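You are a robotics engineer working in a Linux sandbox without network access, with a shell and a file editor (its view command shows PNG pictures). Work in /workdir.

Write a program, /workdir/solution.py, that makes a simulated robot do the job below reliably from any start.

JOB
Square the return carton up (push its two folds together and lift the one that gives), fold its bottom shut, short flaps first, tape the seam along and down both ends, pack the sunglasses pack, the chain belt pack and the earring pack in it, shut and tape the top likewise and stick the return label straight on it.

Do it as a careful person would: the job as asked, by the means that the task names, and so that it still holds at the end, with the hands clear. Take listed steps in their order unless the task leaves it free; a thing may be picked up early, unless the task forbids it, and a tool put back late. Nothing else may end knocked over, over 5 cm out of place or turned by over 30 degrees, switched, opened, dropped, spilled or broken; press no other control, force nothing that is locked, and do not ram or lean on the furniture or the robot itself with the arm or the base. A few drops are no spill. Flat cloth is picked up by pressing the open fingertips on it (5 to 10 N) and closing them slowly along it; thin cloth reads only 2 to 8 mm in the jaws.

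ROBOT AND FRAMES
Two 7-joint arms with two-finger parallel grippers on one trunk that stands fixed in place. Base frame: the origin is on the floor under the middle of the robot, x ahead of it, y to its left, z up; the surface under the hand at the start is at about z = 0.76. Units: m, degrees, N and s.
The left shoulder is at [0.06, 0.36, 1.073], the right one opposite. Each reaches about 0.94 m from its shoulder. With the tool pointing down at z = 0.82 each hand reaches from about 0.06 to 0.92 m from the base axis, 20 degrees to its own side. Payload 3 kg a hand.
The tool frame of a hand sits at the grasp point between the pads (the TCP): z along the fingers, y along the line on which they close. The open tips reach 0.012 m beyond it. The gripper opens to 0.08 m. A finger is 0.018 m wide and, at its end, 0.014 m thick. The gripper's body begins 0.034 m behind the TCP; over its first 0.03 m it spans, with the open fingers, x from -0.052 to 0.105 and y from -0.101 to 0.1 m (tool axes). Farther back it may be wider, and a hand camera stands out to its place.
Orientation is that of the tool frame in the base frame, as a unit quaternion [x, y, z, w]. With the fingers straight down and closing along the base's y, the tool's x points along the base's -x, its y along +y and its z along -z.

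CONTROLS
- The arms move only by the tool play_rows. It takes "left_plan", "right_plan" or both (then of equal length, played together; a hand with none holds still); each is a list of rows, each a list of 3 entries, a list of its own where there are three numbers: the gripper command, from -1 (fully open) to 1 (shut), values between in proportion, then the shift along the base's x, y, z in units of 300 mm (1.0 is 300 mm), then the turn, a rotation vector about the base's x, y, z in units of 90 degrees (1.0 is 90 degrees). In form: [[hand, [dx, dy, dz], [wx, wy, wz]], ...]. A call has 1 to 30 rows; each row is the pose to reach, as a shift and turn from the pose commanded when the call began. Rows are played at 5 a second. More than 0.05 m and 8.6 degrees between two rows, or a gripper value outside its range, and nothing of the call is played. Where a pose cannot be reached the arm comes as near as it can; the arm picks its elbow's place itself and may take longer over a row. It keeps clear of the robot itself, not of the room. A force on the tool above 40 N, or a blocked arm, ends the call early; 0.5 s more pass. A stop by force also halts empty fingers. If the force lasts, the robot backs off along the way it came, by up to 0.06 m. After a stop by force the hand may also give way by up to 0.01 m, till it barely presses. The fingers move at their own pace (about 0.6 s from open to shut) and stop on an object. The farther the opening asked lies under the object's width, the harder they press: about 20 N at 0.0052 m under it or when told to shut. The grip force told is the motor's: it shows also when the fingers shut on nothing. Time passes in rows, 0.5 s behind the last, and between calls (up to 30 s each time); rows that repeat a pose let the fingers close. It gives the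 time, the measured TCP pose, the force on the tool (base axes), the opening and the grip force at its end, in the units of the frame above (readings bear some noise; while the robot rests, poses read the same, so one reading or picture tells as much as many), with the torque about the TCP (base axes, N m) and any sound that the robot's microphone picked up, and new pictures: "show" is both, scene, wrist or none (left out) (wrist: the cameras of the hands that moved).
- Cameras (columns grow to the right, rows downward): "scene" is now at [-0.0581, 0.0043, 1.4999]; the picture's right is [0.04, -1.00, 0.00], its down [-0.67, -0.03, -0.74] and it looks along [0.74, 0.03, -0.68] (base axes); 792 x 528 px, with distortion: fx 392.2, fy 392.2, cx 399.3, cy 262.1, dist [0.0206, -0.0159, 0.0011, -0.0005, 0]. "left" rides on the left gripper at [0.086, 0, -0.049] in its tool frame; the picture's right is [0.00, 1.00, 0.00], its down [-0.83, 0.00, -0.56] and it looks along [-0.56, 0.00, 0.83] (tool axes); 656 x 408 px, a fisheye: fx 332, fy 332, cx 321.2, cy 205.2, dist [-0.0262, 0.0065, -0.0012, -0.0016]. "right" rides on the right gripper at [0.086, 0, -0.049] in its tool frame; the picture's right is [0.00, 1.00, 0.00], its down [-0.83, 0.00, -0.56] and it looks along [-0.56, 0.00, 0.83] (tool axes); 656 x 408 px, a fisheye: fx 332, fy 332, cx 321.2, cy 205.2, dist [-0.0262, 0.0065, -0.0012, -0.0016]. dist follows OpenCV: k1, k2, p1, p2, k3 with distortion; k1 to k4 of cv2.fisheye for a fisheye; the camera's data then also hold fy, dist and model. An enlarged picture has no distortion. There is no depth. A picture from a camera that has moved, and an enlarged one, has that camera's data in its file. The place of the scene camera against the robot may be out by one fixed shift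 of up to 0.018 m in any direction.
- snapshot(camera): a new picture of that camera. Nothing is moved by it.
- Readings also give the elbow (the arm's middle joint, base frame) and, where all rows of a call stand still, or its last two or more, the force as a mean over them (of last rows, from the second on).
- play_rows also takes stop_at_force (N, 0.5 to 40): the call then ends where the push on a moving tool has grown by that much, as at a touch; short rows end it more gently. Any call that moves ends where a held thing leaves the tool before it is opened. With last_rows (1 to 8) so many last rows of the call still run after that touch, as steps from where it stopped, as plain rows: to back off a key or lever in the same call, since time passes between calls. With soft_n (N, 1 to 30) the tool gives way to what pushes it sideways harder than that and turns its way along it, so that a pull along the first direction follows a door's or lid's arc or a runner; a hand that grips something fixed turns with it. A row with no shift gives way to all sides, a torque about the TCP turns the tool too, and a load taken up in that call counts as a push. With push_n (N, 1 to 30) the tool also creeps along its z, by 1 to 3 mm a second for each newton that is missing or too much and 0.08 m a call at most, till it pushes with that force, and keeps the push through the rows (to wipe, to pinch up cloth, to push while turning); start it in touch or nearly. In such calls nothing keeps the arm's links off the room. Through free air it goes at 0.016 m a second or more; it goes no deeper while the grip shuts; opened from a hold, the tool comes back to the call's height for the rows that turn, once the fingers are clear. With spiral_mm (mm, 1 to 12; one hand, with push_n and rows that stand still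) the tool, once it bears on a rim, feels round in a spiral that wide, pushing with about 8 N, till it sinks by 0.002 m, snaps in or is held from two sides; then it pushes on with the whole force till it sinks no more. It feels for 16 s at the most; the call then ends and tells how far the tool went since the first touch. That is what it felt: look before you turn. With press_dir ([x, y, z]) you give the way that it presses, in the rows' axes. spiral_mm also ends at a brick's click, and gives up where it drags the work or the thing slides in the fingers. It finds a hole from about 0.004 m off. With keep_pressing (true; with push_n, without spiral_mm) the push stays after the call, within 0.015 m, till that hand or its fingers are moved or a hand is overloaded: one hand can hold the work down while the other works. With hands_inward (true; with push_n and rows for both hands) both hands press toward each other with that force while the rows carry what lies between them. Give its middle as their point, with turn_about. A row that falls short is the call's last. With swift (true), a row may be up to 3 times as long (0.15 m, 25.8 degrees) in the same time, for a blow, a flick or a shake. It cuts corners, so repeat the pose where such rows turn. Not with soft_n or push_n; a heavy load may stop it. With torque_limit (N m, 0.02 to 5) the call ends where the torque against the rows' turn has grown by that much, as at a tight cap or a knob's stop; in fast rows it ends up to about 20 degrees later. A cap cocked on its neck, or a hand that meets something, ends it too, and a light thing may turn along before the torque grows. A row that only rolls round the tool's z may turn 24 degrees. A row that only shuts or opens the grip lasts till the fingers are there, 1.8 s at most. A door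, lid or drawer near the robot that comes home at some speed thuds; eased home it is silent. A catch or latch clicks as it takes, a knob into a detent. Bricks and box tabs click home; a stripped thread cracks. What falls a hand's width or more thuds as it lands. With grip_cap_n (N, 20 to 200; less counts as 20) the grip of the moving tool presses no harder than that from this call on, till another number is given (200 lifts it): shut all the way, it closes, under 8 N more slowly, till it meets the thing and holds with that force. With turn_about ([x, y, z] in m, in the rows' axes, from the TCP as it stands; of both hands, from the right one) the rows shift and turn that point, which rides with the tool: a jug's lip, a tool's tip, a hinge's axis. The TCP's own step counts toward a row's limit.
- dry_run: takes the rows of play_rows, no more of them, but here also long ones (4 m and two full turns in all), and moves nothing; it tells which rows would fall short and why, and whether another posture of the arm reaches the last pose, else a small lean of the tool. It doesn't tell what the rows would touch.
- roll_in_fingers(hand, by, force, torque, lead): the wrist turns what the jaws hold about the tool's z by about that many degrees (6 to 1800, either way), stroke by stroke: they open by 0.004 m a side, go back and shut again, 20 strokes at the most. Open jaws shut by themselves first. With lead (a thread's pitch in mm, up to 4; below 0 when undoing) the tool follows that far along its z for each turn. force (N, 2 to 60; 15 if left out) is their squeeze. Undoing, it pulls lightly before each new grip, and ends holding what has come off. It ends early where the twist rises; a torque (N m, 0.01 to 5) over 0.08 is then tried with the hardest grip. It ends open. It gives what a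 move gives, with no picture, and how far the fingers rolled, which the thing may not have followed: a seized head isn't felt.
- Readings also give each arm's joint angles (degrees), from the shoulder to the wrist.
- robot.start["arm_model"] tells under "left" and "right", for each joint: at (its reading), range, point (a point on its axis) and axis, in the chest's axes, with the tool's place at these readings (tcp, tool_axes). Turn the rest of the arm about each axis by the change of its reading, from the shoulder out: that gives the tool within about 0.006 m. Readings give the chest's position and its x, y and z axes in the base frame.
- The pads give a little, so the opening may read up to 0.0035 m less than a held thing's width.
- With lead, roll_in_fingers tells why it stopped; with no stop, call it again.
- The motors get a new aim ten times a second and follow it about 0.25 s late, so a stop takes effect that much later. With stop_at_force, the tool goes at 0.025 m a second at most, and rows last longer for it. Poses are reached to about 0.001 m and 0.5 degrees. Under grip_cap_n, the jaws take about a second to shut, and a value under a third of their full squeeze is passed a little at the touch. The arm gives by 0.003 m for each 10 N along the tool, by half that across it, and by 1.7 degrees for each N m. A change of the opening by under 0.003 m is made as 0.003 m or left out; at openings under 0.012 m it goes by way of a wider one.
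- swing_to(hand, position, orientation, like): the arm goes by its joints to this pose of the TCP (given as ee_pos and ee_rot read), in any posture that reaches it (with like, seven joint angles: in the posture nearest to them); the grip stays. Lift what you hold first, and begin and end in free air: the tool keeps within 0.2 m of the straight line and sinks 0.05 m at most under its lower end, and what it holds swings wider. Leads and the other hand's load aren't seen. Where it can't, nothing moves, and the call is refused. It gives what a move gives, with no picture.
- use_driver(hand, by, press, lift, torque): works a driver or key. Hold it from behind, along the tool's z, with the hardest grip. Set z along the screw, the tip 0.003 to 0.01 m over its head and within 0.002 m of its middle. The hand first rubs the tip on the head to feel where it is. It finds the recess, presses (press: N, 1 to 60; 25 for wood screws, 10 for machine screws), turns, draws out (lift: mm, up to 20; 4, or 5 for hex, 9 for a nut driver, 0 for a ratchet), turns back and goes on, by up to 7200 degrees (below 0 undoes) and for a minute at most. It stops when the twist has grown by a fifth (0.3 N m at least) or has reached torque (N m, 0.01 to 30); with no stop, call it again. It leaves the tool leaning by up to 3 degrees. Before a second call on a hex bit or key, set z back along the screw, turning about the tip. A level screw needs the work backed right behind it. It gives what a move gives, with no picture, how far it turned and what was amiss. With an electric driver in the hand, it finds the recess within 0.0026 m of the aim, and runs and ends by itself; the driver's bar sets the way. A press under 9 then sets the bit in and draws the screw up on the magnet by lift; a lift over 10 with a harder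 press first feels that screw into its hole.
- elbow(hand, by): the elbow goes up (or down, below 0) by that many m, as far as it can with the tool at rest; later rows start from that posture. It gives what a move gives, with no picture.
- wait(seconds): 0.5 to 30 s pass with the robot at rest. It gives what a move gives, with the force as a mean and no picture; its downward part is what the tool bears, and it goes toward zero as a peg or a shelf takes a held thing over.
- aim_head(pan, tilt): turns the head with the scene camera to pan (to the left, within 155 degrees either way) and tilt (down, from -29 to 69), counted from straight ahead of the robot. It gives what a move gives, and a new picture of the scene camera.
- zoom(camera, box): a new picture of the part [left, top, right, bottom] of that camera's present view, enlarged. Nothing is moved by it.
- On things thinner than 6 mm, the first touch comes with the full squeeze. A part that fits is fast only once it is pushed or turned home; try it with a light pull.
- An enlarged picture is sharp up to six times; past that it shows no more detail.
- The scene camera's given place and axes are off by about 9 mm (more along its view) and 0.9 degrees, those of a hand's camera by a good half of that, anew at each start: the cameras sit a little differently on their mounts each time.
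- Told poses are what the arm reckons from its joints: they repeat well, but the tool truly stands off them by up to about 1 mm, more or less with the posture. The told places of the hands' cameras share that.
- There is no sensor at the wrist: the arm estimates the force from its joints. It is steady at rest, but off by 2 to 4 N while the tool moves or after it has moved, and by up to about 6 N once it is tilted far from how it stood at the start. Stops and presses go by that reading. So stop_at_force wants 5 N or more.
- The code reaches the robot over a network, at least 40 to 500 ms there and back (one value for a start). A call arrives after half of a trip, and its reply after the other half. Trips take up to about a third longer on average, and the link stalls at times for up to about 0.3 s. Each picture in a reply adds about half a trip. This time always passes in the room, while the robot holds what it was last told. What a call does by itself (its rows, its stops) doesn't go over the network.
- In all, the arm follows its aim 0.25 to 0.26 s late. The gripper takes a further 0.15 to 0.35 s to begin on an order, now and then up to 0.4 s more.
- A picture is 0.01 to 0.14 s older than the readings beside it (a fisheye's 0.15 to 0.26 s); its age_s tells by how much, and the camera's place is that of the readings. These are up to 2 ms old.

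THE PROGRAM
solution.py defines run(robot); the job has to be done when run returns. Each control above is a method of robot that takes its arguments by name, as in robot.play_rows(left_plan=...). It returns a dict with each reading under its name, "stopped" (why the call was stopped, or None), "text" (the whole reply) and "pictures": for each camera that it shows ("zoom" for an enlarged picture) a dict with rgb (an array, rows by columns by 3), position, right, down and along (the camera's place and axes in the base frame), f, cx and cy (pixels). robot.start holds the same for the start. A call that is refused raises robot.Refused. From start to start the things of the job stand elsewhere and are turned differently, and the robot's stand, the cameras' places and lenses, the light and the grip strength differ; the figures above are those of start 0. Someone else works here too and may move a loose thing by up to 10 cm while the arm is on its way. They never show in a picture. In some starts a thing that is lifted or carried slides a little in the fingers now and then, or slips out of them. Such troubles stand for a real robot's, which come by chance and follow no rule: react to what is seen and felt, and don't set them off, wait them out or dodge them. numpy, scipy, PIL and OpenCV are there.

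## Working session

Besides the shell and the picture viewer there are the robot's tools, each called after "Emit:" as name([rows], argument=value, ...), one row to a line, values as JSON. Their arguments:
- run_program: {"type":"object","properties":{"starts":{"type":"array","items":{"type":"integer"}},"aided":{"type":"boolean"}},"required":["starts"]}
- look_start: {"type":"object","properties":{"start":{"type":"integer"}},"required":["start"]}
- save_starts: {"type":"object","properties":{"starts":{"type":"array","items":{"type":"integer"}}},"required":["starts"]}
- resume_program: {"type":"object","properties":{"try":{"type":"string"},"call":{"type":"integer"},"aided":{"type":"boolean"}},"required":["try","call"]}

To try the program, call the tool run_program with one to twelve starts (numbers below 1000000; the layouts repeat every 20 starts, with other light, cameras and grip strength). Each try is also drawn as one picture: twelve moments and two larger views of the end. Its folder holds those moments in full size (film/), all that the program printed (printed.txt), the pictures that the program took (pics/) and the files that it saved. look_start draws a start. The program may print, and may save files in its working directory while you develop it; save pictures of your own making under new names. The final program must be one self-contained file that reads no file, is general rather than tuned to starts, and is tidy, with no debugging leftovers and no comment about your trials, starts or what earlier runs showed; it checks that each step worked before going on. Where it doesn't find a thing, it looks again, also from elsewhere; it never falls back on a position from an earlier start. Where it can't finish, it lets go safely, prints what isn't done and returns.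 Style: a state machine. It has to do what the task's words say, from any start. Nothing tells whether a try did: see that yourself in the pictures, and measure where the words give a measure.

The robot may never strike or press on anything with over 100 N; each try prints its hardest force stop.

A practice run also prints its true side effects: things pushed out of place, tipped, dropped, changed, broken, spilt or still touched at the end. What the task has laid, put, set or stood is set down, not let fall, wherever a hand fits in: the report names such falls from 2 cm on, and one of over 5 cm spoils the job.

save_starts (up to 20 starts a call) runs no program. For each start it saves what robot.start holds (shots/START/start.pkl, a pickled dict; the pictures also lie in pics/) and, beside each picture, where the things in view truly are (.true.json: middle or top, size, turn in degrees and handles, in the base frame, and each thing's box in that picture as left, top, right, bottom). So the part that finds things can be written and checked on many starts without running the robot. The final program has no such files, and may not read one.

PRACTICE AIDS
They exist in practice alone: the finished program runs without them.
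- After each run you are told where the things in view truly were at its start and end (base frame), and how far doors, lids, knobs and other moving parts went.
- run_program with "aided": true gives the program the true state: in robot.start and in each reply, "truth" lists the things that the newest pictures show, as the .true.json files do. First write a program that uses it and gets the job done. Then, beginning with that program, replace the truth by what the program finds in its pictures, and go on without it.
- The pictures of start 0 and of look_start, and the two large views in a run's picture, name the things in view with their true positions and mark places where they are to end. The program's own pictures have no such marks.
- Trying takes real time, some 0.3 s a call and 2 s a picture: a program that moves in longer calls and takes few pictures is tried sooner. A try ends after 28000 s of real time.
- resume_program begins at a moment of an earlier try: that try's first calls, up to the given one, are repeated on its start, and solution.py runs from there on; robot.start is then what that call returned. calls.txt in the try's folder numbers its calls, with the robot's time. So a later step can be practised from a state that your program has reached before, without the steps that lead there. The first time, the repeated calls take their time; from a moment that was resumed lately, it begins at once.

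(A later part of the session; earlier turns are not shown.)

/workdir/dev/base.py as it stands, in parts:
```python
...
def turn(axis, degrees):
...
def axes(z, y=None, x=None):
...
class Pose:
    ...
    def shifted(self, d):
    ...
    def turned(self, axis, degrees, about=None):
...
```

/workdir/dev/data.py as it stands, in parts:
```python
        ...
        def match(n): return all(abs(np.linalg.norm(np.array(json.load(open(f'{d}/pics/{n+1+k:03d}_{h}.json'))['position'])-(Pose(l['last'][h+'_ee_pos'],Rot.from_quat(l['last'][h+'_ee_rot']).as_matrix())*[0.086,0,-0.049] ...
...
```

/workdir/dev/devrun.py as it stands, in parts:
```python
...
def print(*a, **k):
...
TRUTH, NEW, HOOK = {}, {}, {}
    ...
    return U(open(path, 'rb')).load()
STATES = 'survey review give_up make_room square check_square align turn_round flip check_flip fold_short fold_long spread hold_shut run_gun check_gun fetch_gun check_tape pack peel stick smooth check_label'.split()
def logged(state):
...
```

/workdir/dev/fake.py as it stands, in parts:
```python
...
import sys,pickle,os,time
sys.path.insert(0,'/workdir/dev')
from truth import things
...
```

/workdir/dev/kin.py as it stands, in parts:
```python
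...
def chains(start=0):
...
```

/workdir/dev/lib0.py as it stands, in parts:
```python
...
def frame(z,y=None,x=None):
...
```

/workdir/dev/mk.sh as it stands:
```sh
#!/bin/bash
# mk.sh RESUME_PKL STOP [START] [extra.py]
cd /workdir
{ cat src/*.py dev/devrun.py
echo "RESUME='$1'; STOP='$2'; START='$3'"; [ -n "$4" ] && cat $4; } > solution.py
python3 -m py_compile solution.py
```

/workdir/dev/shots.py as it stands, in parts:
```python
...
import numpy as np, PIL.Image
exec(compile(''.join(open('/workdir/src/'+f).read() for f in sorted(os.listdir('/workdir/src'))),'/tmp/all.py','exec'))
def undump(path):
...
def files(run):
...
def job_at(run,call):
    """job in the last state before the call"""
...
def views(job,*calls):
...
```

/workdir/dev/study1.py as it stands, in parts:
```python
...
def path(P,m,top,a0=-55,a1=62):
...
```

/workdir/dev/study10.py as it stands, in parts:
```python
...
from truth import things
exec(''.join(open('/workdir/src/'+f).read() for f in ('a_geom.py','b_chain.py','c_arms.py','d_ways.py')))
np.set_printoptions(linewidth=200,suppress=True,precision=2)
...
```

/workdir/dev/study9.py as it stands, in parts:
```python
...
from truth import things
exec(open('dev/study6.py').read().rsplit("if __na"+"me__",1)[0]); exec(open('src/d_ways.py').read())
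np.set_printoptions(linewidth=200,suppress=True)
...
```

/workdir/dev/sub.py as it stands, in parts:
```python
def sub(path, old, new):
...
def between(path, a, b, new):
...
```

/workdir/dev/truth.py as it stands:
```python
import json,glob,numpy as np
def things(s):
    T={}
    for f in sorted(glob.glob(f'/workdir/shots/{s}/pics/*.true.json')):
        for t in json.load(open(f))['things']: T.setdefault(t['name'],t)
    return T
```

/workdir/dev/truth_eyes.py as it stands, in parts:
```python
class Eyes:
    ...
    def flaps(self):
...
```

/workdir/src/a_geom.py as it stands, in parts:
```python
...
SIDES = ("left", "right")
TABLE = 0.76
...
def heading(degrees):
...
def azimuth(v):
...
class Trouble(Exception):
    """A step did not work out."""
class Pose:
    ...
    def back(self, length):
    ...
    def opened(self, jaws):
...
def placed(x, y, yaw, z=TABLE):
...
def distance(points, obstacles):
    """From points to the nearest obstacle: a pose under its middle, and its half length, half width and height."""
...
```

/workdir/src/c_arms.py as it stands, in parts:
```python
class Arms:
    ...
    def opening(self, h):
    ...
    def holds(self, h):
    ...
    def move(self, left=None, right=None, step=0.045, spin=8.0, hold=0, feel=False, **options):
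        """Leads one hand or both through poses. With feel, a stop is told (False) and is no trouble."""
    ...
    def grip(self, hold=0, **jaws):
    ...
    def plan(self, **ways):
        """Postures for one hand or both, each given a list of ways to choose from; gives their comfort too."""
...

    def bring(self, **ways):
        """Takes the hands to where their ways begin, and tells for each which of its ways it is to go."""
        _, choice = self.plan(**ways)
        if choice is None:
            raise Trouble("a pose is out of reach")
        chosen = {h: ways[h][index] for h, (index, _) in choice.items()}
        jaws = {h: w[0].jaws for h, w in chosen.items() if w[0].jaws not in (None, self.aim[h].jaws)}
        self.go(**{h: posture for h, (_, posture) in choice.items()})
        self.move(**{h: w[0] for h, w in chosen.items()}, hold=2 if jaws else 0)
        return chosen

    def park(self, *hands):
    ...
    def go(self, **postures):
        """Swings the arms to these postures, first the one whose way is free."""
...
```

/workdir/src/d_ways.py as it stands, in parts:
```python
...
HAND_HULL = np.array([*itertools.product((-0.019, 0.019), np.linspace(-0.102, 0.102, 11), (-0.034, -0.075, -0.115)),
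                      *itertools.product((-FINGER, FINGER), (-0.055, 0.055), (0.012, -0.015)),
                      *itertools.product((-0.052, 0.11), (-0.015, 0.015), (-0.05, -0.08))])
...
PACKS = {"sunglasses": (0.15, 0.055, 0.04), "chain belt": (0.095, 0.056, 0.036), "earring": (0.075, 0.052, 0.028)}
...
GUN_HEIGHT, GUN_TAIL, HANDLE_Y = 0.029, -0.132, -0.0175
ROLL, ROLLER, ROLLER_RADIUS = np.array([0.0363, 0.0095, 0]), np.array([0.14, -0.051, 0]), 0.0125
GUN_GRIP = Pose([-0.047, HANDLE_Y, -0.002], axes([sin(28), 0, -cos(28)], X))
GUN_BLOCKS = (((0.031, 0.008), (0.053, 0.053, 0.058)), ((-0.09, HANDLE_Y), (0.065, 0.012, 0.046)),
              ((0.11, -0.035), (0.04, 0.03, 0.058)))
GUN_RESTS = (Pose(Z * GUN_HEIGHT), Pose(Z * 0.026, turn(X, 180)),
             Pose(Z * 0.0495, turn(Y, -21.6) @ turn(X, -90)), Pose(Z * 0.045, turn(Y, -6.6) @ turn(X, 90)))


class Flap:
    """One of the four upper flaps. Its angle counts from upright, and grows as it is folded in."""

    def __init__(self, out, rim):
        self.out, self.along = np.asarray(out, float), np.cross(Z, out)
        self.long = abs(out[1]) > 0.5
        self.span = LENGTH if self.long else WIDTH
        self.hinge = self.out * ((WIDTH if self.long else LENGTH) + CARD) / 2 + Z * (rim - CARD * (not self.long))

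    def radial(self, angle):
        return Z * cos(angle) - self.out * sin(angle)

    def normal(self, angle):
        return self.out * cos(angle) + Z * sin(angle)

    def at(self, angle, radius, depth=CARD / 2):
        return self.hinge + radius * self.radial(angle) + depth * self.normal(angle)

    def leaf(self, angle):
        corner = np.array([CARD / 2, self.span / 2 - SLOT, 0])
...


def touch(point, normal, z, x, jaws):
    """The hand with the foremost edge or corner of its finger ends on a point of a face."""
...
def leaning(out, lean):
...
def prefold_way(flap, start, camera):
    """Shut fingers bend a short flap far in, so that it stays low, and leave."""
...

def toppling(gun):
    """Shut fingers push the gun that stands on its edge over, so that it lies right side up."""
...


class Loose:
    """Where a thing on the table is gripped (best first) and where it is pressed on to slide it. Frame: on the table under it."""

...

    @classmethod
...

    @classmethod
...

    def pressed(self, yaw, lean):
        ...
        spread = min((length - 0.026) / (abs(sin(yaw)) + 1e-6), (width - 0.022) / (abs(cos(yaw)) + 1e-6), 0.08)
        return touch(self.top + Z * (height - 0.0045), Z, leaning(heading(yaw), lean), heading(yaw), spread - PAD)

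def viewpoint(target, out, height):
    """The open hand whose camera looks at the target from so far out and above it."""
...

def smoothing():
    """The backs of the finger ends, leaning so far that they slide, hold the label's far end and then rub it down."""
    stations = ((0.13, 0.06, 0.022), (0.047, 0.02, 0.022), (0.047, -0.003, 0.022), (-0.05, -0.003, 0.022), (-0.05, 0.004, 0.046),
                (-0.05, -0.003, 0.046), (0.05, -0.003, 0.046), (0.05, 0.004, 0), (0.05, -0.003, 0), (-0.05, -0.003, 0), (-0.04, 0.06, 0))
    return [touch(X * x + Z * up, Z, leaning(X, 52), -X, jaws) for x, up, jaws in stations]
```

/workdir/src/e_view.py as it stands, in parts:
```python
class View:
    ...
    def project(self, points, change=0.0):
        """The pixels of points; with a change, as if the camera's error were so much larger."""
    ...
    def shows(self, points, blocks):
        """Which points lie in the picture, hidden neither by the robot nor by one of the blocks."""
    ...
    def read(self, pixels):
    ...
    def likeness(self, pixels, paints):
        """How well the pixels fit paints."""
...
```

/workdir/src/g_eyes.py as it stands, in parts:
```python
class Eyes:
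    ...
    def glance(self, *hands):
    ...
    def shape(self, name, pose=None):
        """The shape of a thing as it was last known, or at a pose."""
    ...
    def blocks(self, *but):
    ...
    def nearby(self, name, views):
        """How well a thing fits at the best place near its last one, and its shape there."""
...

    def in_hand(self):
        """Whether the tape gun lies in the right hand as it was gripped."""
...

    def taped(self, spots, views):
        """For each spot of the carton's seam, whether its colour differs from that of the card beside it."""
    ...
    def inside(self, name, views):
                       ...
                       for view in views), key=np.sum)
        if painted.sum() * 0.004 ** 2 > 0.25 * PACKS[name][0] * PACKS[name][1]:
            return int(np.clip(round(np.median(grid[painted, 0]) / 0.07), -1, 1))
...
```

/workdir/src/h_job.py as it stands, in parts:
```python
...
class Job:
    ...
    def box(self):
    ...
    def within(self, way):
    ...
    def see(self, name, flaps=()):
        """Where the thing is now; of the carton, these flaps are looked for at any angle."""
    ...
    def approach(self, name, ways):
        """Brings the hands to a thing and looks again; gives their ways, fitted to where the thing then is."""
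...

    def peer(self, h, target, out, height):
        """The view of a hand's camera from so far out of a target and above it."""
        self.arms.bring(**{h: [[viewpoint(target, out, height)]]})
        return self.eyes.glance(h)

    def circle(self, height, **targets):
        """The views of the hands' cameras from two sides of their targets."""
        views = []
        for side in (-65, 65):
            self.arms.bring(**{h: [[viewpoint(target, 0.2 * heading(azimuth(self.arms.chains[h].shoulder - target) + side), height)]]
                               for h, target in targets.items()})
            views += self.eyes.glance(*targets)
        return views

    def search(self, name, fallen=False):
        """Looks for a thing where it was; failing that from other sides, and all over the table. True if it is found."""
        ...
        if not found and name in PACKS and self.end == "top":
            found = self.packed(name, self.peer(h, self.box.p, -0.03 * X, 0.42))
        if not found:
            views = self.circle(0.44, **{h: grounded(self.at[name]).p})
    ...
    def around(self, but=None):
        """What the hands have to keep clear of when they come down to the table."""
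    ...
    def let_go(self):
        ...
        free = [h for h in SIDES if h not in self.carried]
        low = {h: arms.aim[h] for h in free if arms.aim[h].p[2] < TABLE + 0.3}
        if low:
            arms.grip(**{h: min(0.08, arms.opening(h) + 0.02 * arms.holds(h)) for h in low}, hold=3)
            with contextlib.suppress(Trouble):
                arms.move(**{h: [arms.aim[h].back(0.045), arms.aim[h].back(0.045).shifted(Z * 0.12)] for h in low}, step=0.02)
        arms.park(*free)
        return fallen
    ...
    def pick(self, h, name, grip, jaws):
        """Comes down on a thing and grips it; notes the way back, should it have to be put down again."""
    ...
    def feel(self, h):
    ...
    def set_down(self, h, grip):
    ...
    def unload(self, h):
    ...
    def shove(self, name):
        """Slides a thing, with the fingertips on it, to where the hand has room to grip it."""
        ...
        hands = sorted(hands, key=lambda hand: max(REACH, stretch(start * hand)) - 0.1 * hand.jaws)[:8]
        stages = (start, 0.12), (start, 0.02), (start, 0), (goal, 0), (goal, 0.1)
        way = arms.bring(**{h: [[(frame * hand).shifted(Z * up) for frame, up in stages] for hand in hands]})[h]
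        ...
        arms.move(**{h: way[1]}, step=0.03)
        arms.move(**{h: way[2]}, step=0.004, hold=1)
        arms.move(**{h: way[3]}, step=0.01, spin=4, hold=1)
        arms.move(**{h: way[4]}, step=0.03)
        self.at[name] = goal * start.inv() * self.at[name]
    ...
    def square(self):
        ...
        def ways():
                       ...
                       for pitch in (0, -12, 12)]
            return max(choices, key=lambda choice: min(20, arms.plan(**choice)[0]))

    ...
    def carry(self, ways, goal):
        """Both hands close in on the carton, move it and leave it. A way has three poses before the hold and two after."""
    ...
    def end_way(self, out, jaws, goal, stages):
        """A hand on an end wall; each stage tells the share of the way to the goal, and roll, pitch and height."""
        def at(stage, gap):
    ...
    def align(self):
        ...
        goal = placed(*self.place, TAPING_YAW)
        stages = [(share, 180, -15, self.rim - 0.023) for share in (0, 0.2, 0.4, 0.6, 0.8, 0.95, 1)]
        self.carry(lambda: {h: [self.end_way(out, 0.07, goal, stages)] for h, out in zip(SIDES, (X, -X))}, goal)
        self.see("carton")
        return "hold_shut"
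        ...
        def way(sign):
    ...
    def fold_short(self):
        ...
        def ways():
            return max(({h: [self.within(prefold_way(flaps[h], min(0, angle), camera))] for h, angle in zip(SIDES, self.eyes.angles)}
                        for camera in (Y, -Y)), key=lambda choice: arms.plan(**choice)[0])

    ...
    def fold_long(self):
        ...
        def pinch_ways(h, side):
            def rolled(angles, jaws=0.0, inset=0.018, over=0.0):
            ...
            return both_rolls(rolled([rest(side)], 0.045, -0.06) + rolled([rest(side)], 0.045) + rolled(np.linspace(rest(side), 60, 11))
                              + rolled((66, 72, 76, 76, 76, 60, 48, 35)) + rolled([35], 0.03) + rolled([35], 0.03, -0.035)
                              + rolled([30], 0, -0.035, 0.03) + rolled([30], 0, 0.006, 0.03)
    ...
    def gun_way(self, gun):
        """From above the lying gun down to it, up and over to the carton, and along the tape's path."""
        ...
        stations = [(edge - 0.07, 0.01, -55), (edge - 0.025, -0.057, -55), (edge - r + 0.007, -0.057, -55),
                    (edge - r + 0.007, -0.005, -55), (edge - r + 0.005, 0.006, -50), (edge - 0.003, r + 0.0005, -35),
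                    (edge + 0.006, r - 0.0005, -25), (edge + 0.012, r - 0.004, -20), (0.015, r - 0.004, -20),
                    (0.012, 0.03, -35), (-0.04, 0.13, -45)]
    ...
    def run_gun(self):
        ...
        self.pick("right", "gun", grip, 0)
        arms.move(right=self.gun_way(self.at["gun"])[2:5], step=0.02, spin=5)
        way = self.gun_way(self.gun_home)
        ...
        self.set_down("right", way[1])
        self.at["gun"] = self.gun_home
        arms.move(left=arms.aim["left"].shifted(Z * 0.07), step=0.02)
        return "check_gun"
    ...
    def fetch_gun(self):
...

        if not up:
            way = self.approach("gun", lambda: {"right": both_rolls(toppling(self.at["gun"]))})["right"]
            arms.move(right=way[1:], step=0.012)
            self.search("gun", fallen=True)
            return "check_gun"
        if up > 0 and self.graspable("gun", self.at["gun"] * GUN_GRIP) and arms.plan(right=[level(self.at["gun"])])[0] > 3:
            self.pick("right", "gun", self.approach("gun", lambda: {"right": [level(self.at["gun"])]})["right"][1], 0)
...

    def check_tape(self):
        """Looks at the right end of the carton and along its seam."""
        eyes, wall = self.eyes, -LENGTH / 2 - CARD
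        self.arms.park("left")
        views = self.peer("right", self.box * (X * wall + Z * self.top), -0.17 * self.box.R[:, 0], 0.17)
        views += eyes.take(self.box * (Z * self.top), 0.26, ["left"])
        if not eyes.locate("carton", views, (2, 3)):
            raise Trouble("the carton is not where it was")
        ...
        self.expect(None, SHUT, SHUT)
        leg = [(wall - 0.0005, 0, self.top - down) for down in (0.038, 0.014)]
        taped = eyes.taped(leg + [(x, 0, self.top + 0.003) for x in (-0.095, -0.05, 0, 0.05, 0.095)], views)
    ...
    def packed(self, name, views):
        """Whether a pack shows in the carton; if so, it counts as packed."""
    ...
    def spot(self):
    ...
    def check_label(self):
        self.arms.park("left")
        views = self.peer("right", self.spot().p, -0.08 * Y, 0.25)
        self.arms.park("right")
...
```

```bash
cd /workdir; cat dev/sub.py; cat > /tmp/p1.py <<'E'
import sys; sys.path.insert(0,'/workdir/dev')
from sub import *
H,D,C,G,F,V=('/workdir/src/'+f for f in ('h_job.py','d_ways.py','c_arms.py','g_eyes.py','f_shapes.py','e_view.py'))
# choices
sub(C,'''    def bring(self, **ways):''','''    def first(self, choices, enough=10):
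        """The first of these choices of ways that is comfortable enough; failing that, the most comfortable one."""
        tried = []
        for choice in choices:
            tried.append((self.plan(**choice)[0], choice))
            if tried[-1][0] >= enough:
                break
        return max(tried, key=lambda t: t[0])[1]

    def bring(self, **ways):''')
sub(H,'''            return max(choices, key=lambda choice: min(20, arms.plan(**choice)[0]))''','''            return arms.first(choices, 20)''')
sub(H,'''            return max(({h: [self.within(prefold_way(flaps[h], min(0, angle), camera))] for h, angle in zip(SIDES, self.eyes.angles)}
                        for camera in (Y, -Y)), key=lambda choice: arms.plan(**choice)[0])''',
'''            return arms.first(({h: [self.within(prefold_way(flaps[h], min(0, angle), camera))] for h, angle in zip(SIDES, self.eyes.angles)}
                               for camera in (Y, -Y)), math.inf)''')
sub(H,'''        stages = [(share, 180, -15, self.rim - 0.023) for share in (0, 0.2, 0.4, 0.6, 0.8, 0.95, 1)]
        self.carry(lambda: {h: [self.end_way(out, 0.07, goal, stages)] for h, out in zip(SIDES, (X, -X))}, goal)
''','''        choices = [[(share, 180, -pitch, self.rim - 0.023) for share in (0, 0.2, 0.4, 0.6, 0.8, 0.95, 1)] for pitch in (15, 35, 50)]
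        self.carry(lambda: self.arms.first(({h: [self.end_way(out, 0.07, goal, stages)] for h, out in zip(SIDES, (X, -X))}
                                            for stages in choices), 0), goal)
''')
# viewpoints
sub(H,'''    def peer(self, h, target, out, height):
        """The view of a hand's camera from so far out of a target and above it."""
        self.arms.bring(**{h: [[viewpoint(target, out, height)]]})
        return self.eyes.glance(h)
''','''    def peer(self, height, **sights):
        """The views of the hands' cameras, each from about so far out of its target and above it."""
        self.arms.bring(**self.arms.first(({h: [[viewpoint(target, turn(Z, aside) @ out, share * height)]] for h, (target, out) in sights.items()}
                                           for share in (1, 0.85, 0.7) for aside in (0, -25, 25, -60, 60)), 0))
        return self.eyes.glance(*sights)
''')
sub(H,'''        views = []
        for side in (-65, 65):
            self.arms.bring(**{h: [[viewpoint(target, 0.2 * heading(azimuth(self.arms.chains[h].shoulder - target) + side), height)]]
                               for h, target in targets.items()})
            views += self.eyes.glance(*targets)
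        return views
''','''        return [view for side in (-65, 65) for view in self.peer(height, **{
            h: (target, 0.2 * heading(azimuth(self.arms.chains[h].shoulder - target) + side)) for h, target in targets.items()})]
''')
sub(H,'''            found = self.packed(name, self.peer(h, self.box.p, -0.03 * X, 0.42))
''','''            self.arms.park("left")
            found = self.packed(name, self.peer(0.4, right=(self.box.p, -0.06 * Y)))
            self.arms.park("right")
''')
sub(H,'''self.peer("right", self.box * (X * wall + Z * self.top), -0.17 * self.box.R[:, 0], 0.17)''','''self.peer(0.17, right=(self.box * (X * wall + Z * self.top), -0.17 * self.box.R[:, 0]))''')
sub(H,'''self.peer("right", self.spot().p, -0.08 * Y, 0.25)''','''self.peer(0.25, right=(self.spot().p, -0.08 * Y))''')
sub(H,"(wall - 0.0005, 0,","(wall - 0.003, 0,")
# crease, let_go
sub(H,"rolled((66, 72, 76, 76, 76, 60, 48, 35))","rolled((65, 69, 71, 71, 71, 58, 46, 35))")
sub(H,'''        low = {h: arms.aim[h] for h in free if arms.aim[h].p[2] < TABLE + 0.3}
        if low:
            arms.grip(**{h: min(0.08, arms.opening(h) + 0.02 * arms.holds(h)) for h in low}, hold=3)
            with contextlib.suppress(Trouble):
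                arms.move(**{h: [arms.aim[h].back(0.045), arms.aim[h].back(0.045).shifted(Z * 0.12)] for h in low}, step=0.02)
''','''        low = [h for h in free if arms.aim[h].p[2] < TABLE + 0.3]
        for h in filter(arms.holds, low):
            arms.move(**{h: arms.aim[h].shifted(Z * 0.016).opened(min(0.08, arms.opening(h) + 0.03))}, step=0.004, hold=3, feel=True)
        if low:
            arms.move(**{h: [arms.aim[h].back(0.045), arms.aim[h].back(0.045).shifted(Z * 0.12)] for h in low}, step=0.02, feel=True)
''')
# gun
sub(H,'''(edge - r + 0.005, 0.006, -50), (edge - 0.003, r + 0.0005, -35),
                    (edge + 0.006, r - 0.0005, -25), (edge + 0.012, r - 0.004, -20),''','''(edge - r + 0.004, 0.008, -50), (edge - 0.005, r + 0.006, -35),
                    (edge + 0.012, r + 0.005, -25), (edge + 0.015, r - 0.004, -20),''')
between(H,'''        arms.move(right=self.gun_way(self.at["gun"])[2:5]''','''        self.at["gun"] = self.gun_home
        arms.move(left=arms''','''        way = self.gun_way(self.at["gun"])
        arms.move(right=way[2:6], step=0.02, spin=5)
        self.feel("right")
        arms.move(right=way[6], step=0.005, hold=2)
        arms.move(right=way[7], step=0.005)
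        arms.move(right=way[8:12], step=0.008, spin=4)
        arms.move(right=way[12], step=0.006, hold=1)
        arms.move(right=way[13:], step=0.015, spin=4)
        self.feel("right")
        arms.go(right=self.carried["right"].above)
        self.set_down("right", self.gun_home * GUN_GRIP)
''')
between(G,'''    def in_hand(self):''','''    def taped(self''','')
# label
between(D,'''def smoothing():''','''    return [touch(X * x + Z * up, Z, leaning(X, 52)''','''def smoothing():
    """The backs of the finger ends hold the label's far end, and then press it down spot by spot."""
    spots = [(x, 0.046) for x in np.linspace(0.047, -0.047, 6)] + [(x, 0) for x in (-0.038, 0, 0.038)]
    stations = [(0.13, 0.06, 0.022), *((0.047, up, 0.022) for up in (0.02, -0.003, 0.008)),
                *((x, up, jaws) for x, jaws in spots for up in (0.008, -0.003, -0.003, 0.008)), (0.05, 0.06, 0)]
''')
E
cp -r src /tmp/src_063; python3 /tmp/p1.py; diff -r /tmp/src_063 src | grep -c .; sed -n '/def run_gun/,/def check_gun/p' src/h_job.py; tail -9 src/d_ways.py
```

```text
def sub(path, old, new):
    path='/workdir/'+path; s=open(path).read()
    assert s.count(old)==1,(path,old[:80],s.count(old))
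    open(path,'w').write(s.replace(old,new))
def between(path, a, b, new):
    path='/workdir/'+path; s=open(path).read()
    assert s.count(a)==1,(path,a,s.count(a))
    i=s.index(a); j=s.index(b,i+1) if b else len(s)
    open(path,'w').write(s[:i]+new+s[j:])
0
    def run_gun(self):
        arms = self.arms
        grip = self.approach("gun", lambda: {"right": [self.gun_way(self.at["gun"])]})["right"][1]
        if not self.at["gun"].near(self.gun_home, 0.03, 15):
            self.gun_home = self.at["gun"]
        self.todo.append("put the tape gun back")
        self.pick("right", "gun", grip, 0)
        arms.move(right=self.gun_way(self.at["gun"])[2:5], step=0.02, spin=5)
        way = self.gun_way(self.gun_home)
        if self.stays() and self.eyes.in_hand():
            arms.move(right=way[5], step=0.025)
            self.feel("right")
            arms.move(right=way[6], step=0.005, hold=2)
            arms.move(right=way[7], step=0.005)
            arms.move(right=way[8:12], step=0.008, spin=4)
            arms.move(right=way[12], step=0.006, hold=1)
            arms.move(right=way[13:], step=0.015, spin=4)
        self.feel("right")
        arms.go(right=self.carried["right"].above)
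        self.set_down("right", way[1])
        self.at["gun"] = self.gun_home
        arms.move(left=arms.aim["left"].shifted(Z * 0.07), step=0.02)
        return "check_gun"

    def check_gun(self):
    """The label comes down on its far end and is rolled flat from there."""
    return [on_tab(x, up, camera) for x, up in ((-0.001, 0.13), (-0.001, 0.085), (-0.001, 0.074), (-0.023, 0.043), (-0.032, 0.018))]


def smoothing():
    """The backs of the finger ends, leaning so far that they slide, hold the label's far end and then rub it down."""
    stations = ((0.13, 0.06, 0.022), (0.047, 0.02, 0.022), (0.047, -0.003, 0.022), (-0.05, -0.003, 0.022), (-0.05, 0.004, 0.046),
                (-0.05, -0.003, 0.046), (0.05, -0.003, 0.046), (0.05, 0.004, 0), (0.05, -0.003, 0), (-0.05, -0.003, 0), (-0.04, 0.06, 0))
    return [touch(X * x + Z * up, Z, leaning(X, 52), -X, jaws) for x, up, jaws in stations]Traceback (most recent call last):
  File "/tmp/p1.py", line 5, in <module>
    sub(C,'''    def bring(self, **ways):''','''    def first(self, choices, enough=10):
    ~~~^^^^^^^^^^^^^^^^^^^^^^^^^^^^^^^^^^^^^^^^^^^^^^^^^^^^^^^^^^^^^^^^^^^^^^^^^^^^^^^^^
            """The first of these choices of ways that is comfortable enough; failing that, the most comfortable one."""
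            ^^^^^^^^^^^^^^^^^^^^^^^^^^^^^^^^^^^^^^^^^^^^^^^^^^^^^^^^^^^^^^^^^^^^^^^^^^^^^^^^^^^^^^^^^^^^^^^^^^^^^^^^^^^^
    ...<6 lines>...
    
    
        def bring(self, **ways):''')
        ^^^^^^^^^^^^^^^^^^^^^^^^^^^^
  File "/workdir/dev/sub.py", line 2, in sub
    path='/workdir/'+path; s=open(path).read()
                             ~~~~^^^^^^
FileNotFoundError: [Errno 2] No such file or directory: '/workdir//workdir/src/c_arms.py'
```

```bash
cd /workdir; sed -i "s#'/workdir/src/'+f#'src/'+f#" /tmp/p1.py; python3 /tmp/p1.py; cat > /tmp/p2.py <<'E'
import sys; sys.path.insert(0,'/workdir/dev')
from sub import *
H,D,C,G,F,V=('src/'+f for f in ('h_job.py','d_ways.py','c_arms.py','g_eyes.py','f_shapes.py','e_view.py'))
between(D,'GUN_RESTS = (','\n\nclass Flap','''GUN_RESTS = (Pose(Z * GUN_HEIGHT), Pose(Z * 0.026, turn(X, 180)),
             *(Pose(Z * height, turn(Y, nose) @ turn(X, -90)) for height, nose in ((0.0495, -21.6), (0.045, -173.4), (0.088, 50.7))))
''')
between(D,'def toppling(gun):','class Loose:','''def on_roll(gun, pitch, roll):
    """The hand across the roll of the gun that stands on its edge, in the gun's frame."""
    out = turn(Z, pitch) @ gun.R[2]
    return Pose(ROLL + 0.038 * out, axes(-out, roll * np.cross(Z, out)), 0.08)


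def righting(gun, grip):
    """The gun is stood on the same edge, tilted till it must come down right side up, and left. Frame: the gun as it will lie."""
    foot = -gun.R[2] * (gun.p[2] - TABLE) - Z * GUN_HEIGHT
    stand, *tilted = (grip.turned(np.cross(gun.R[2], Z), angle, foot).opened(None) for angle in (90, 78, 66, 56, 46))
    return [stand.shifted(Z * 0.1), stand.shifted(Z * 0.02), stand, *tilted, tilted[-1].back(0.06), tilted[-1].back(0.06).shifted(Z * 0.1)]


''')
between(H,'''        if not up:
            way = self.approach("gun"''','''        if up > 0 and self.graspable''','''        if not up:
            return "right_gun"
''')
sub(H,'''    def check_tape(self):''','''    def right_gun(self):
        """Takes the tape gun that has come to stand on its edge by the roll, and lays it over at its place."""
        arms, gun, others = self.arms, self.at["gun"], self.around("gun")

        def taking(grip):
            return {"right": [[(self.at["gun"] * grip).back(0.06).shifted(Z * 0.08), self.at["gun"] * grip]]}

        def leaving(grip, place):
            return {"right": [[place * pose for pose in righting(gun, grip)]]}

        def room(grip, place):
            own = distance(grip * HAND_HULL + Z * GUN_HEIGHT, [(placed(*GUN_BLOCKS[1][0], 0, 0), GUN_BLOCKS[1][1])])
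            hulls = np.concatenate([hand * np.r_[HAND_HULL, WRIST_HULL] for hand in (gun * grip, place * righting(gun, grip)[6])])
            return min(own.min(), distance(hulls, others).min(), hulls[:, 2].min() - TABLE, 0.015)

        choices = [(on_roll(gun, pitch, roll), self.gun_home * placed(back, 0, yaw, 0))
                   for back in (0, -0.08) for yaw in (0, -25, 25) for pitch in (0, -20, 20, -40, 40) for roll in (1, -1)]
        for grip, place in sorted(choices, key=lambda choice: -room(*choice)):
            if arms.plan(**taking(grip))[0] > 3 and arms.plan(**leaving(grip, place))[0] > 3:
                break
        else:
            raise Trouble("the gun is out of reach")
        hand = self.approach("gun", lambda: taking(grip))["right"][1]
        arms.move(right=hand.back(0.04), step=0.03)
        arms.move(right=hand, step=0.012)
        self.grasp("right", "gun", 0)
        arms.move(right=arms.aim["right"].shifted(Z * 0.1), step=0.02)
        way = arms.bring(**leaving(grip, place))["right"]
        arms.move(right=way[1], step=0.02)
        arms.move(right=way[2:7], step=0.008, spin=4, hold=1)
        self.at["gun"] = place
        self.unload("right")
        arms.grip(right=0.08, hold=3)
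        arms.move(right=way[7:], step=0.008)
        return "check_gun"

    def check_tape(self):''')
E
sed -n '/    def pick(self/,/    def unload/p' src/h_job.py
```

```text
    def pick(self, h, name, grip, jaws):
        """Comes down on a thing and grips it; notes the way back, should it have to be put down again."""
        arms, above = self.arms, self.arms.joints(h)
        arms.move(**{h: grip.shifted(Z * 0.03)}, step=0.03)
        arms.move(**{h: grip}, step=0.012, hold=1)
        self.carried[h] = Carried(name, arms.aim[h], above)
        arms.load[h] = grip.inv() * grounded(self.at[name]) * self.loose(name).outline
        arms.grip(**{h: jaws}, hold=4)
        self.feel(h)

    def feel(self, h):
        if not self.arms.holds(h):
            raise Trouble(f"the {self.carried[h].name} is not in the fingers")

    def set_down(self, h, grip):
        arms = self.arms
        self.feel(h)
        arms.move(**{h: grip.shifted(Z * 0.025).opened(None)}, step=0.02, spin=5)
        arms.move(**{h: grip.shifted(Z * 0.002).opened(None)}, step=0.006, hold=1)
        arms.grip(**{h: self.carried[h].grip.jaws}, hold=3)
        self.unload(h)
        arms.move(**{h: arms.aim[h].shifted(Z * 0.12)}, step=0.03)

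    def unload(self, h):
```

```bash
cd /workdir; export OMP_NUM_THREADS=1; cat > /tmp/i5.py <<'E'
import sys; sys.path.insert(0,'/workdir/dev')
from shots import *
run='063_start46'; c=[int(l.split()[0]) for l in open(f'/workdir/runs/{run}/log.txt') if 'locate gun' in l]
out=[]
for k,cc in ((c[1],-2),(c[1],0)):
    job=job_at(run,k); v=views(job,k+cc)[0]; g=job.at['gun']
    for z in (-0.024,):
        xs,ys=np.meshgrid(np.arange(-.17,.17,.0006),np.arange(.08,-.09,-.0006)); P=g*np.stack([xs,ys,0*xs+z],-1)
        im=cv2.remap(v.picture['rgb'],v.project(P).astype('f4'),None,cv2.INTER_LINEAR)
        for x in np.arange(-.15,.16,.05):
            for y in (-.05,0,.05): cv2.circle(im,(int((x+.17)/.0006),int((.08-y)/.0006)),2,(0,255,0),-1)
        out.append(im)
F=files('063_start52'); b=np.array(PIL.Image.open(F[519]).convert('RGB')); a=np.array(PIL.Image.open(F[516]).convert('RGB'))
out2=[cv2.resize(i,out[0].shape[1::-1],interpolation=cv2.INTER_AREA) for i in (a,b)]
PIL.Image.fromarray(np.concatenate([np.concatenate(out,1),np.concatenate(out2,1)])).save('/tmp/m.png')
E
python3 /tmp/i5.py
```

```text
(no output)
```

View /tmp/m.png

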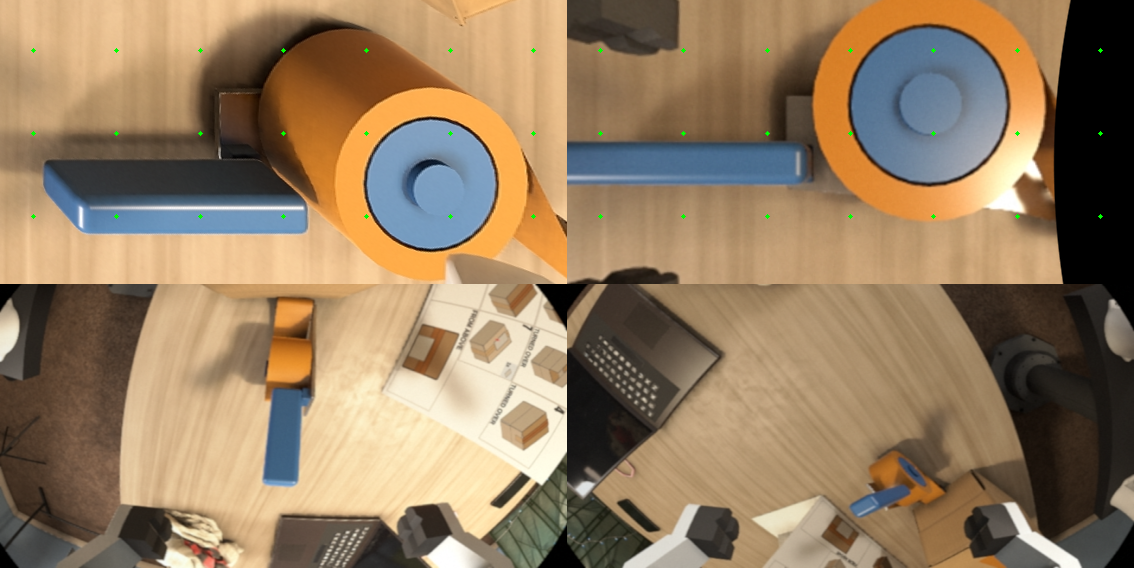

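```bash
cd /workdir; python3 - <<'E'
import re
s=open('/tmp/p2.py').read()
a=s.index("        def taking(grip):"); b=s.index("    def check_tape(self):''')")
s=s[:a]+'''        def taking(grip):
            return {"right": [[(self.at["gun"] * grip).shifted(Z * 0.12), self.at["gun"] * grip]]}

        def leaving(grip, place):
            return {"right": [[place * pose for pose in righting(gun, grip)]]}

        def room(grip, place):
            own = np.concatenate([grip.shifted(gun.R[2] * up) * HAND_HULL for up in (0, 0.03, 0.06)]) + Z * GUN_HEIGHT
            hulls = np.concatenate([hand * HAND_HULL for hand in (gun * grip, place * righting(gun, grip)[6])])
            return min(distance(own, [(placed(*middle, 0, 0), size) for middle, size in GUN_BLOCKS[1:]]).min() + 0.005,
                       distance(hulls, others).min(), hulls[:, 2].min() - TABLE, 0.015)

        choices = [(on_roll(gun, pitch, roll), self.gun_home * placed(back, 0, yaw, 0))
                   for back in (0, -0.08) for yaw in (0, -25, 25) for pitch in (0, -20, 20, -40, 40, -60, 60) for roll in (1, -1)]
        for grip, place in sorted(choices, key=lambda choice: -room(*choice)):
            if arms.plan(**taking(grip))[0] > 3 and arms.plan(**leaving(grip, place))[0] > 3:
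                break
        else:
            raise Trouble("the gun is out of reach")
        self.pick("right", "gun", self.approach("gun", lambda: taking(grip))["right"][1], 0)
        arms.move(right=arms.aim["right"].shifted(Z * 0.12), step=0.02)
        way = arms.bring(**leaving(grip, place))["right"]
        arms.move(right=way[1], step=0.02)
        arms.move(right=way[2:7], step=0.008, spin=4, hold=1)
        arms.grip(right=0.08, hold=3)
        self.unload("right")
        self.at["gun"] = place
        arms.move(right=way[7:], step=0.008)
        return "check_gun"

'''+s[b:]
s+='''
sub(D,"""(-0.015, 0.015), (-0.05, -0.08))])""","""(-0.015, 0.015), (-0.05, -0.08)),
                      *itertools.product((-0.04, 0.04), (-0.04, 0.04), (-0.15, -0.23))])""")
sub(H,'"fetch_gun": "check_gun", "flip": "check_flip",\\n              "smooth"','"fetch_gun": "check_gun", "right_gun": "check_gun",\\n              "flip": "check_flip", "smooth"')
between(F,"# Paints:","# How well a shape",\'\'\'# Paints: brightness, redness and yellowness against the table's; how glare may change each, and how widely each varies.
PAINTS = {"card": ((-0.15, 0.16, 0.37), (0, 0, 0), (0.7, 0.1, 0.18)),
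          "paper": ((0.3, -0.25, -0.4), (0, 0, 0), (0.35, 0.13, 0.25)),
          "feeder": ((-0.7, -0.2, -0.45), (0, 0, 0), (0.5, 0.13, 0.2)),
          "handle": ((-0.5, -0.58, -1.0), (0, 0, 0), (0.5, 0.3, 0.45)),
          "tape": ((0.05, 0.33, 0.9), (0, 0, 0), (0.4, 0.18, 0.4)),
          "sunglasses": ((-1.0, -0.08, -0.2), (0.55, -0.03, -0.05), (0.45, 0.11, 0.18)),
          "chain belt": ((-0.45, 0.95, 0.95), (0.6, -0.35, -0.4), (0.5, 0.22, 0.35)),
          "earring": ((-0.1, 0.32, -0.15), (0.6, -0.55, -0.42), (0.45, 0.13, 0.14))}
\'\'\')
between(V,"        tones, spreads = np.array([PAINTS","\\n\\nclass Shape",\'\'\'        tones, glares, spreads = np.array([PAINTS[paint] for paint in paints]).transpose(1, 0, 2)
        miss, glares = (self.read(pixels) - self.table - tones) / spreads, glares / spreads
        miss -= glares * np.clip((miss * glares).sum(-1) / ((glares * glares).sum(-1) + 1e-9), 0, 1)[..., None]
        return np.exp(-(miss * miss).sum(-1) ** 1.5 / 8)
\'\'\')
'''
open('/tmp/p2.py','w').write(s)
E
python3 /tmp/p2.py; sed -i 's/fetch_gun check_tape/fetch_gun right_gun check_tape/; s/for _n in (.in_hand., /for _n in (/' dev/devrun.py; grep -n "STATES =\|for _n in" dev/devrun.py | cut -c1-140; sed -n '80,$p' dev/fake.py
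```

```text
54:for _n in ('taped', 'inside', 'paper', 'recover'): spy(Eyes, _n, lambda E, r, was, *a: f"{np.round(r * 1, 4) if r is not None else r} {E.
71:STATES = 'survey review give_up make_room square check_square align turn_round flip check_flip fold_short fold_long spread hold_shut run_
83:for _n in STATES: logged(_n)
        except Trouble as e:
            import traceback; o.append(f'{s0}.{job.end[0]} FAIL {e} '+'>'.join(f'{f.name}:{f.lineno}' for f in traceback.extract_tb(e.__traceback__)[1:4]))
            if sum('FAIL' in k for k in o)>1: break
            job.interrupted,state=job.interrupted if state=='review' else state,'review'
        if R.low[0]<LOW or min(misses,default=0)<-0.01: o.append(f'{s0}.{job.end[0]} '+(f'{R.low[0]:.0f}{R.low[1]}' if R.low[0]<LOW else '')+(f' m{min(misses)*100:.0f}' if min(misses,default=0)<-0.01 else ''))
    if os.environ.get('SAY'): o.append(' '.join(seq))
    if os.environ.get('ONLY'): o=[k for k in o if 'FAIL' in k or k.startswith(tuple(os.environ['ONLY'].split()))]
    return f'{n:2d} t={R.t:.0f} n={R.n} s={len(seq)} cpu={time.time()-t0:.0f} '+' | '.join(o)
if __name__=='__main__':
    import multiprocessing as mp
    with mp.Pool(2) as p:
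        for l in p.imap(one,[int(a) for a in sys.argv[1:]] or range(20)): print(l,flush=True)
```

```bash
cd /workdir; export OMP_NUM_THREADS=1; cat > /tmp/i6.py <<'E'
import sys; sys.path.insert(0,'/workdir/dev')
from shots import *
import re
NEWP=dict(PAINTS); OLD=dict(PAINTS)
OLD.update({"sunglasses": ((-1.0, -0.08, -0.2),(0,0,0), (0.5, 0.11, 0.18)),"chain belt": ((-0.45, 0.95, 0.95),(0,0,0), (0.5, 0.28, 0.4)), "earring": ((-0.1, 0.32, -0.14),(0,0,0), (0.45, 0.15, 0.16))})
import collections; R=collections.defaultdict(list)
for d in sorted(glob.glob('/workdir/runs/06[23]_*')):
    run=os.path.basename(d); n=0
    for l in open(d+'/log.txt'):
        m=re.match(r' *(\d+) locate (sunglasses|chain belt|earring) (0\.\d\d)( NO)? \[ *(\S+) +(\S+?) *\] (\S+)',l)
        if m and (float(m[3])<0.45 or int(m[1])%5==0):
            c=int(m[1]); job=job_at(run,c)
            if not all(k in job.F for k in (c-2,c-1,c)) or m[2] not in job.at: continue
            if m[4] and n>1: continue
            n+=bool(m[4]); V=views(job,c-2,c-1,c); job.at[m[2]]=placed(float(m[5]),float(m[6]),float(m[7])); r=[]
            for P in (OLD,NEWP):
                PAINTS.update(P); r.append(job.eyes.nearby(m[2],V)[0])
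            R[m[2]+(m[4] or '')].append(np.round(r,2))
        m=re.match(r' *(\d+) inside',l)
        if m:
            c=int(m[1]); job=job_at(run,c-1); V=views(job,c); PAINTS.update(NEWP)
            grid = np.array(list(itertools.product(np.arange(-0.1, 0.101, 0.004), np.arange(-0.072, 0.073, 0.004), [0.035]))); pts=job.at['carton']*grid; v=V[0]
            R['in'].append((len(job.slots),[round(float((v.shows(pts,job.eyes.shape('carton').blocks())&(v.likeness(v.project(pts)[:,None],[k])[:,0]>.4)).sum()*16e-6/PACKS[k][0]/PACKS[k][1]),2) for k in PACKS]))
for k,v in R.items():
    if k!='in': print(k,' '.join(f'{a}>{b}' for a,b in sorted(map(tuple,v))))
for n in range(3): print(n,[b for a,b in R['in'] if a==n])
E
time python3 /tmp/i6.py
```

```text
sunglasses 0.43>0.5 0.44>0.51 0.47>0.51 0.49>0.53 0.51>0.58 0.52>0.57 0.53>0.57 0.53>0.57 0.54>0.58 0.55>0.59 0.55>0.61 0.56>0.58 0.57>0.59
chain belt 0.56>0.56 0.56>0.6 0.57>0.6 0.58>0.58 0.58>0.6 0.58>0.62 0.59>0.6 0.59>0.61 0.6>0.62 0.61>0.64 0.62>0.65 0.63>0.63 0.64>0.63
earring NO 0.09>0.12 0.11>0.12 0.11>0.13 0.2>0.39 0.31>0.37
earring 0.38>0.49 0.4>0.56 0.42>0.52 0.42>0.57 0.42>0.6 0.43>0.48 0.47>0.58 0.49>0.56 0.54>0.55 0.54>0.62 0.55>0.55 0.56>0.58 0.59>0.58 0.59>0.59 0.6>0.6 0.6>0.61 0.61>0.61 0.62>0.62 0.65>0.65
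0 [[0.95, 0.0, 0.02], [0.92, 0.0, 0.0], [0.91, 0.0, 0.05], [1.0, 0.0, 0.07], [1.03, 0.0, 0.04], [0.98, 0.01, 0.02], [0.9, 0.0, 0.09], [0.95, 0.0, 0.04], [0.92, 0.0, 0.02]]
1 [[1.05, 0.95, 0.02], [1.02, 1.02, 0.27], [0.82, 1.41, 0.0], [0.94, 1.21, 0.1], [0.92, 1.08, 0.02], [1.06, 1.02, 0.14], [0.84, 1.09, 0.16], [0.99, 1.02, 0.32], [0.89, 1.16, 0.0]]
2 [[1.01, 1.07, 1.32], [0.93, 1.06, 1.05], [0.81, 1.11, 1.01], [1.01, 1.17, 1.42], [0.92, 1.06, 1.07], [1.03, 1.03, 1.29], [0.86, 1.07, 1.25], [0.89, 1.07, 2.19], [0.96, 1.07, 1.09]]
real	1m4.043s
user	1m1.044s
sys	0m0.860s
```

```bash
cd /workdir; cat > /tmp/p3.py <<'E'
import sys; sys.path.insert(0,'/workdir/dev')
from sub import *
H,D,C,G,F,V=('src/'+f for f in ('h_job.py','d_ways.py','c_arms.py','g_eyes.py','f_shapes.py','e_view.py'))
sub(G,"> 0.25 * PACKS[name][0]","> 0.55 * PACKS[name][0]")
sub(D,"Z * (height - 0.0045), Z, leaning(heading(yaw), lean)","Z * (height + 0.002), Z, leaning(heading(yaw), lean)")
sub(H,"stages = (start, 0.12), (start, 0.02), (start, 0), (goal, 0), (goal, 0.1)","stages = (start, 0.12), (start, 0.015), (start, 0), (goal, 0), (goal, 0.1)")
sub(H,'''        arms.move(**{h: way[2]}, step=0.004, hold=1)
        arms.move(**{h: way[3]}, step=0.01, spin=4, hold=1)
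''','''        arms.move(**{h: way[2]}, step=0.004)
        arms.move(**{h: way[2:3] * 8 + way[3:4]}, step=0.01, spin=4, hold=1, push_n=9, press_dir=[0, 0, -1])
''')
E
python3 /tmp/p3.py; cat > /tmp/x1.py <<'E'
TESTS=[4,2,3]
def stand_it(job):
    arms=job.arms
    if not TESTS: return None
    k=TESTS.pop(0); print('TEST',k)
    job.see('gun')
    grip=job.approach('gun',lambda:{'right':[[(job.at['gun']*GUN_GRIP).shifted(Z*.12).opened(.05),job.at['gun']*GUN_GRIP]]})['right'][1]
    job.pick('right','gun',grip,0); arms.move(right=arms.aim['right'].shifted(Z*.12),step=.02)
    ways=[]
    for yaw in range(0,360,20):
        g=placed(job.gun_home.p[0]-.03,job.gun_home.p[1]+.05,yaw)*GUN_RESTS[k]; h=(g*GUN_GRIP).opened(None)
        up=max(.002,TABLE+.006-(h*HAND_HULL)[:,2].min()); ways.append([h.shifted(Z*(up+.12)),h.shifted(Z*up)])
    way=arms.bring(right=ways)['right']; print('drop',round(up,3))
    arms.move(right=way[1],step=.012,hold=2); arms.move(right=way[1].opened(.07),hold=3,feel=True); job.unload('right')
    arms.move(right=[arms.aim['right'].back(.05),arms.aim['right'].back(.05).shifted(Z*.15)],step=.015,feel=True); arms.park('right')
    job.search('gun',True); print('gun R2',np.round(job.at['gun'].R[2],2))
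    return 'check_gun'
def shoves(job):
    for name in PACKS: job.shove(name)
    job.arms.park(*SIDES)
    return 'check_tape'
HOOK['make_room']=shoves; HOOK['check_tape']=stand_it
E
dev/mk.sh "" "" "" /tmp/x1.py; cp /tmp/x1.py dev/x_edge.py
```

```text
(no output)
```

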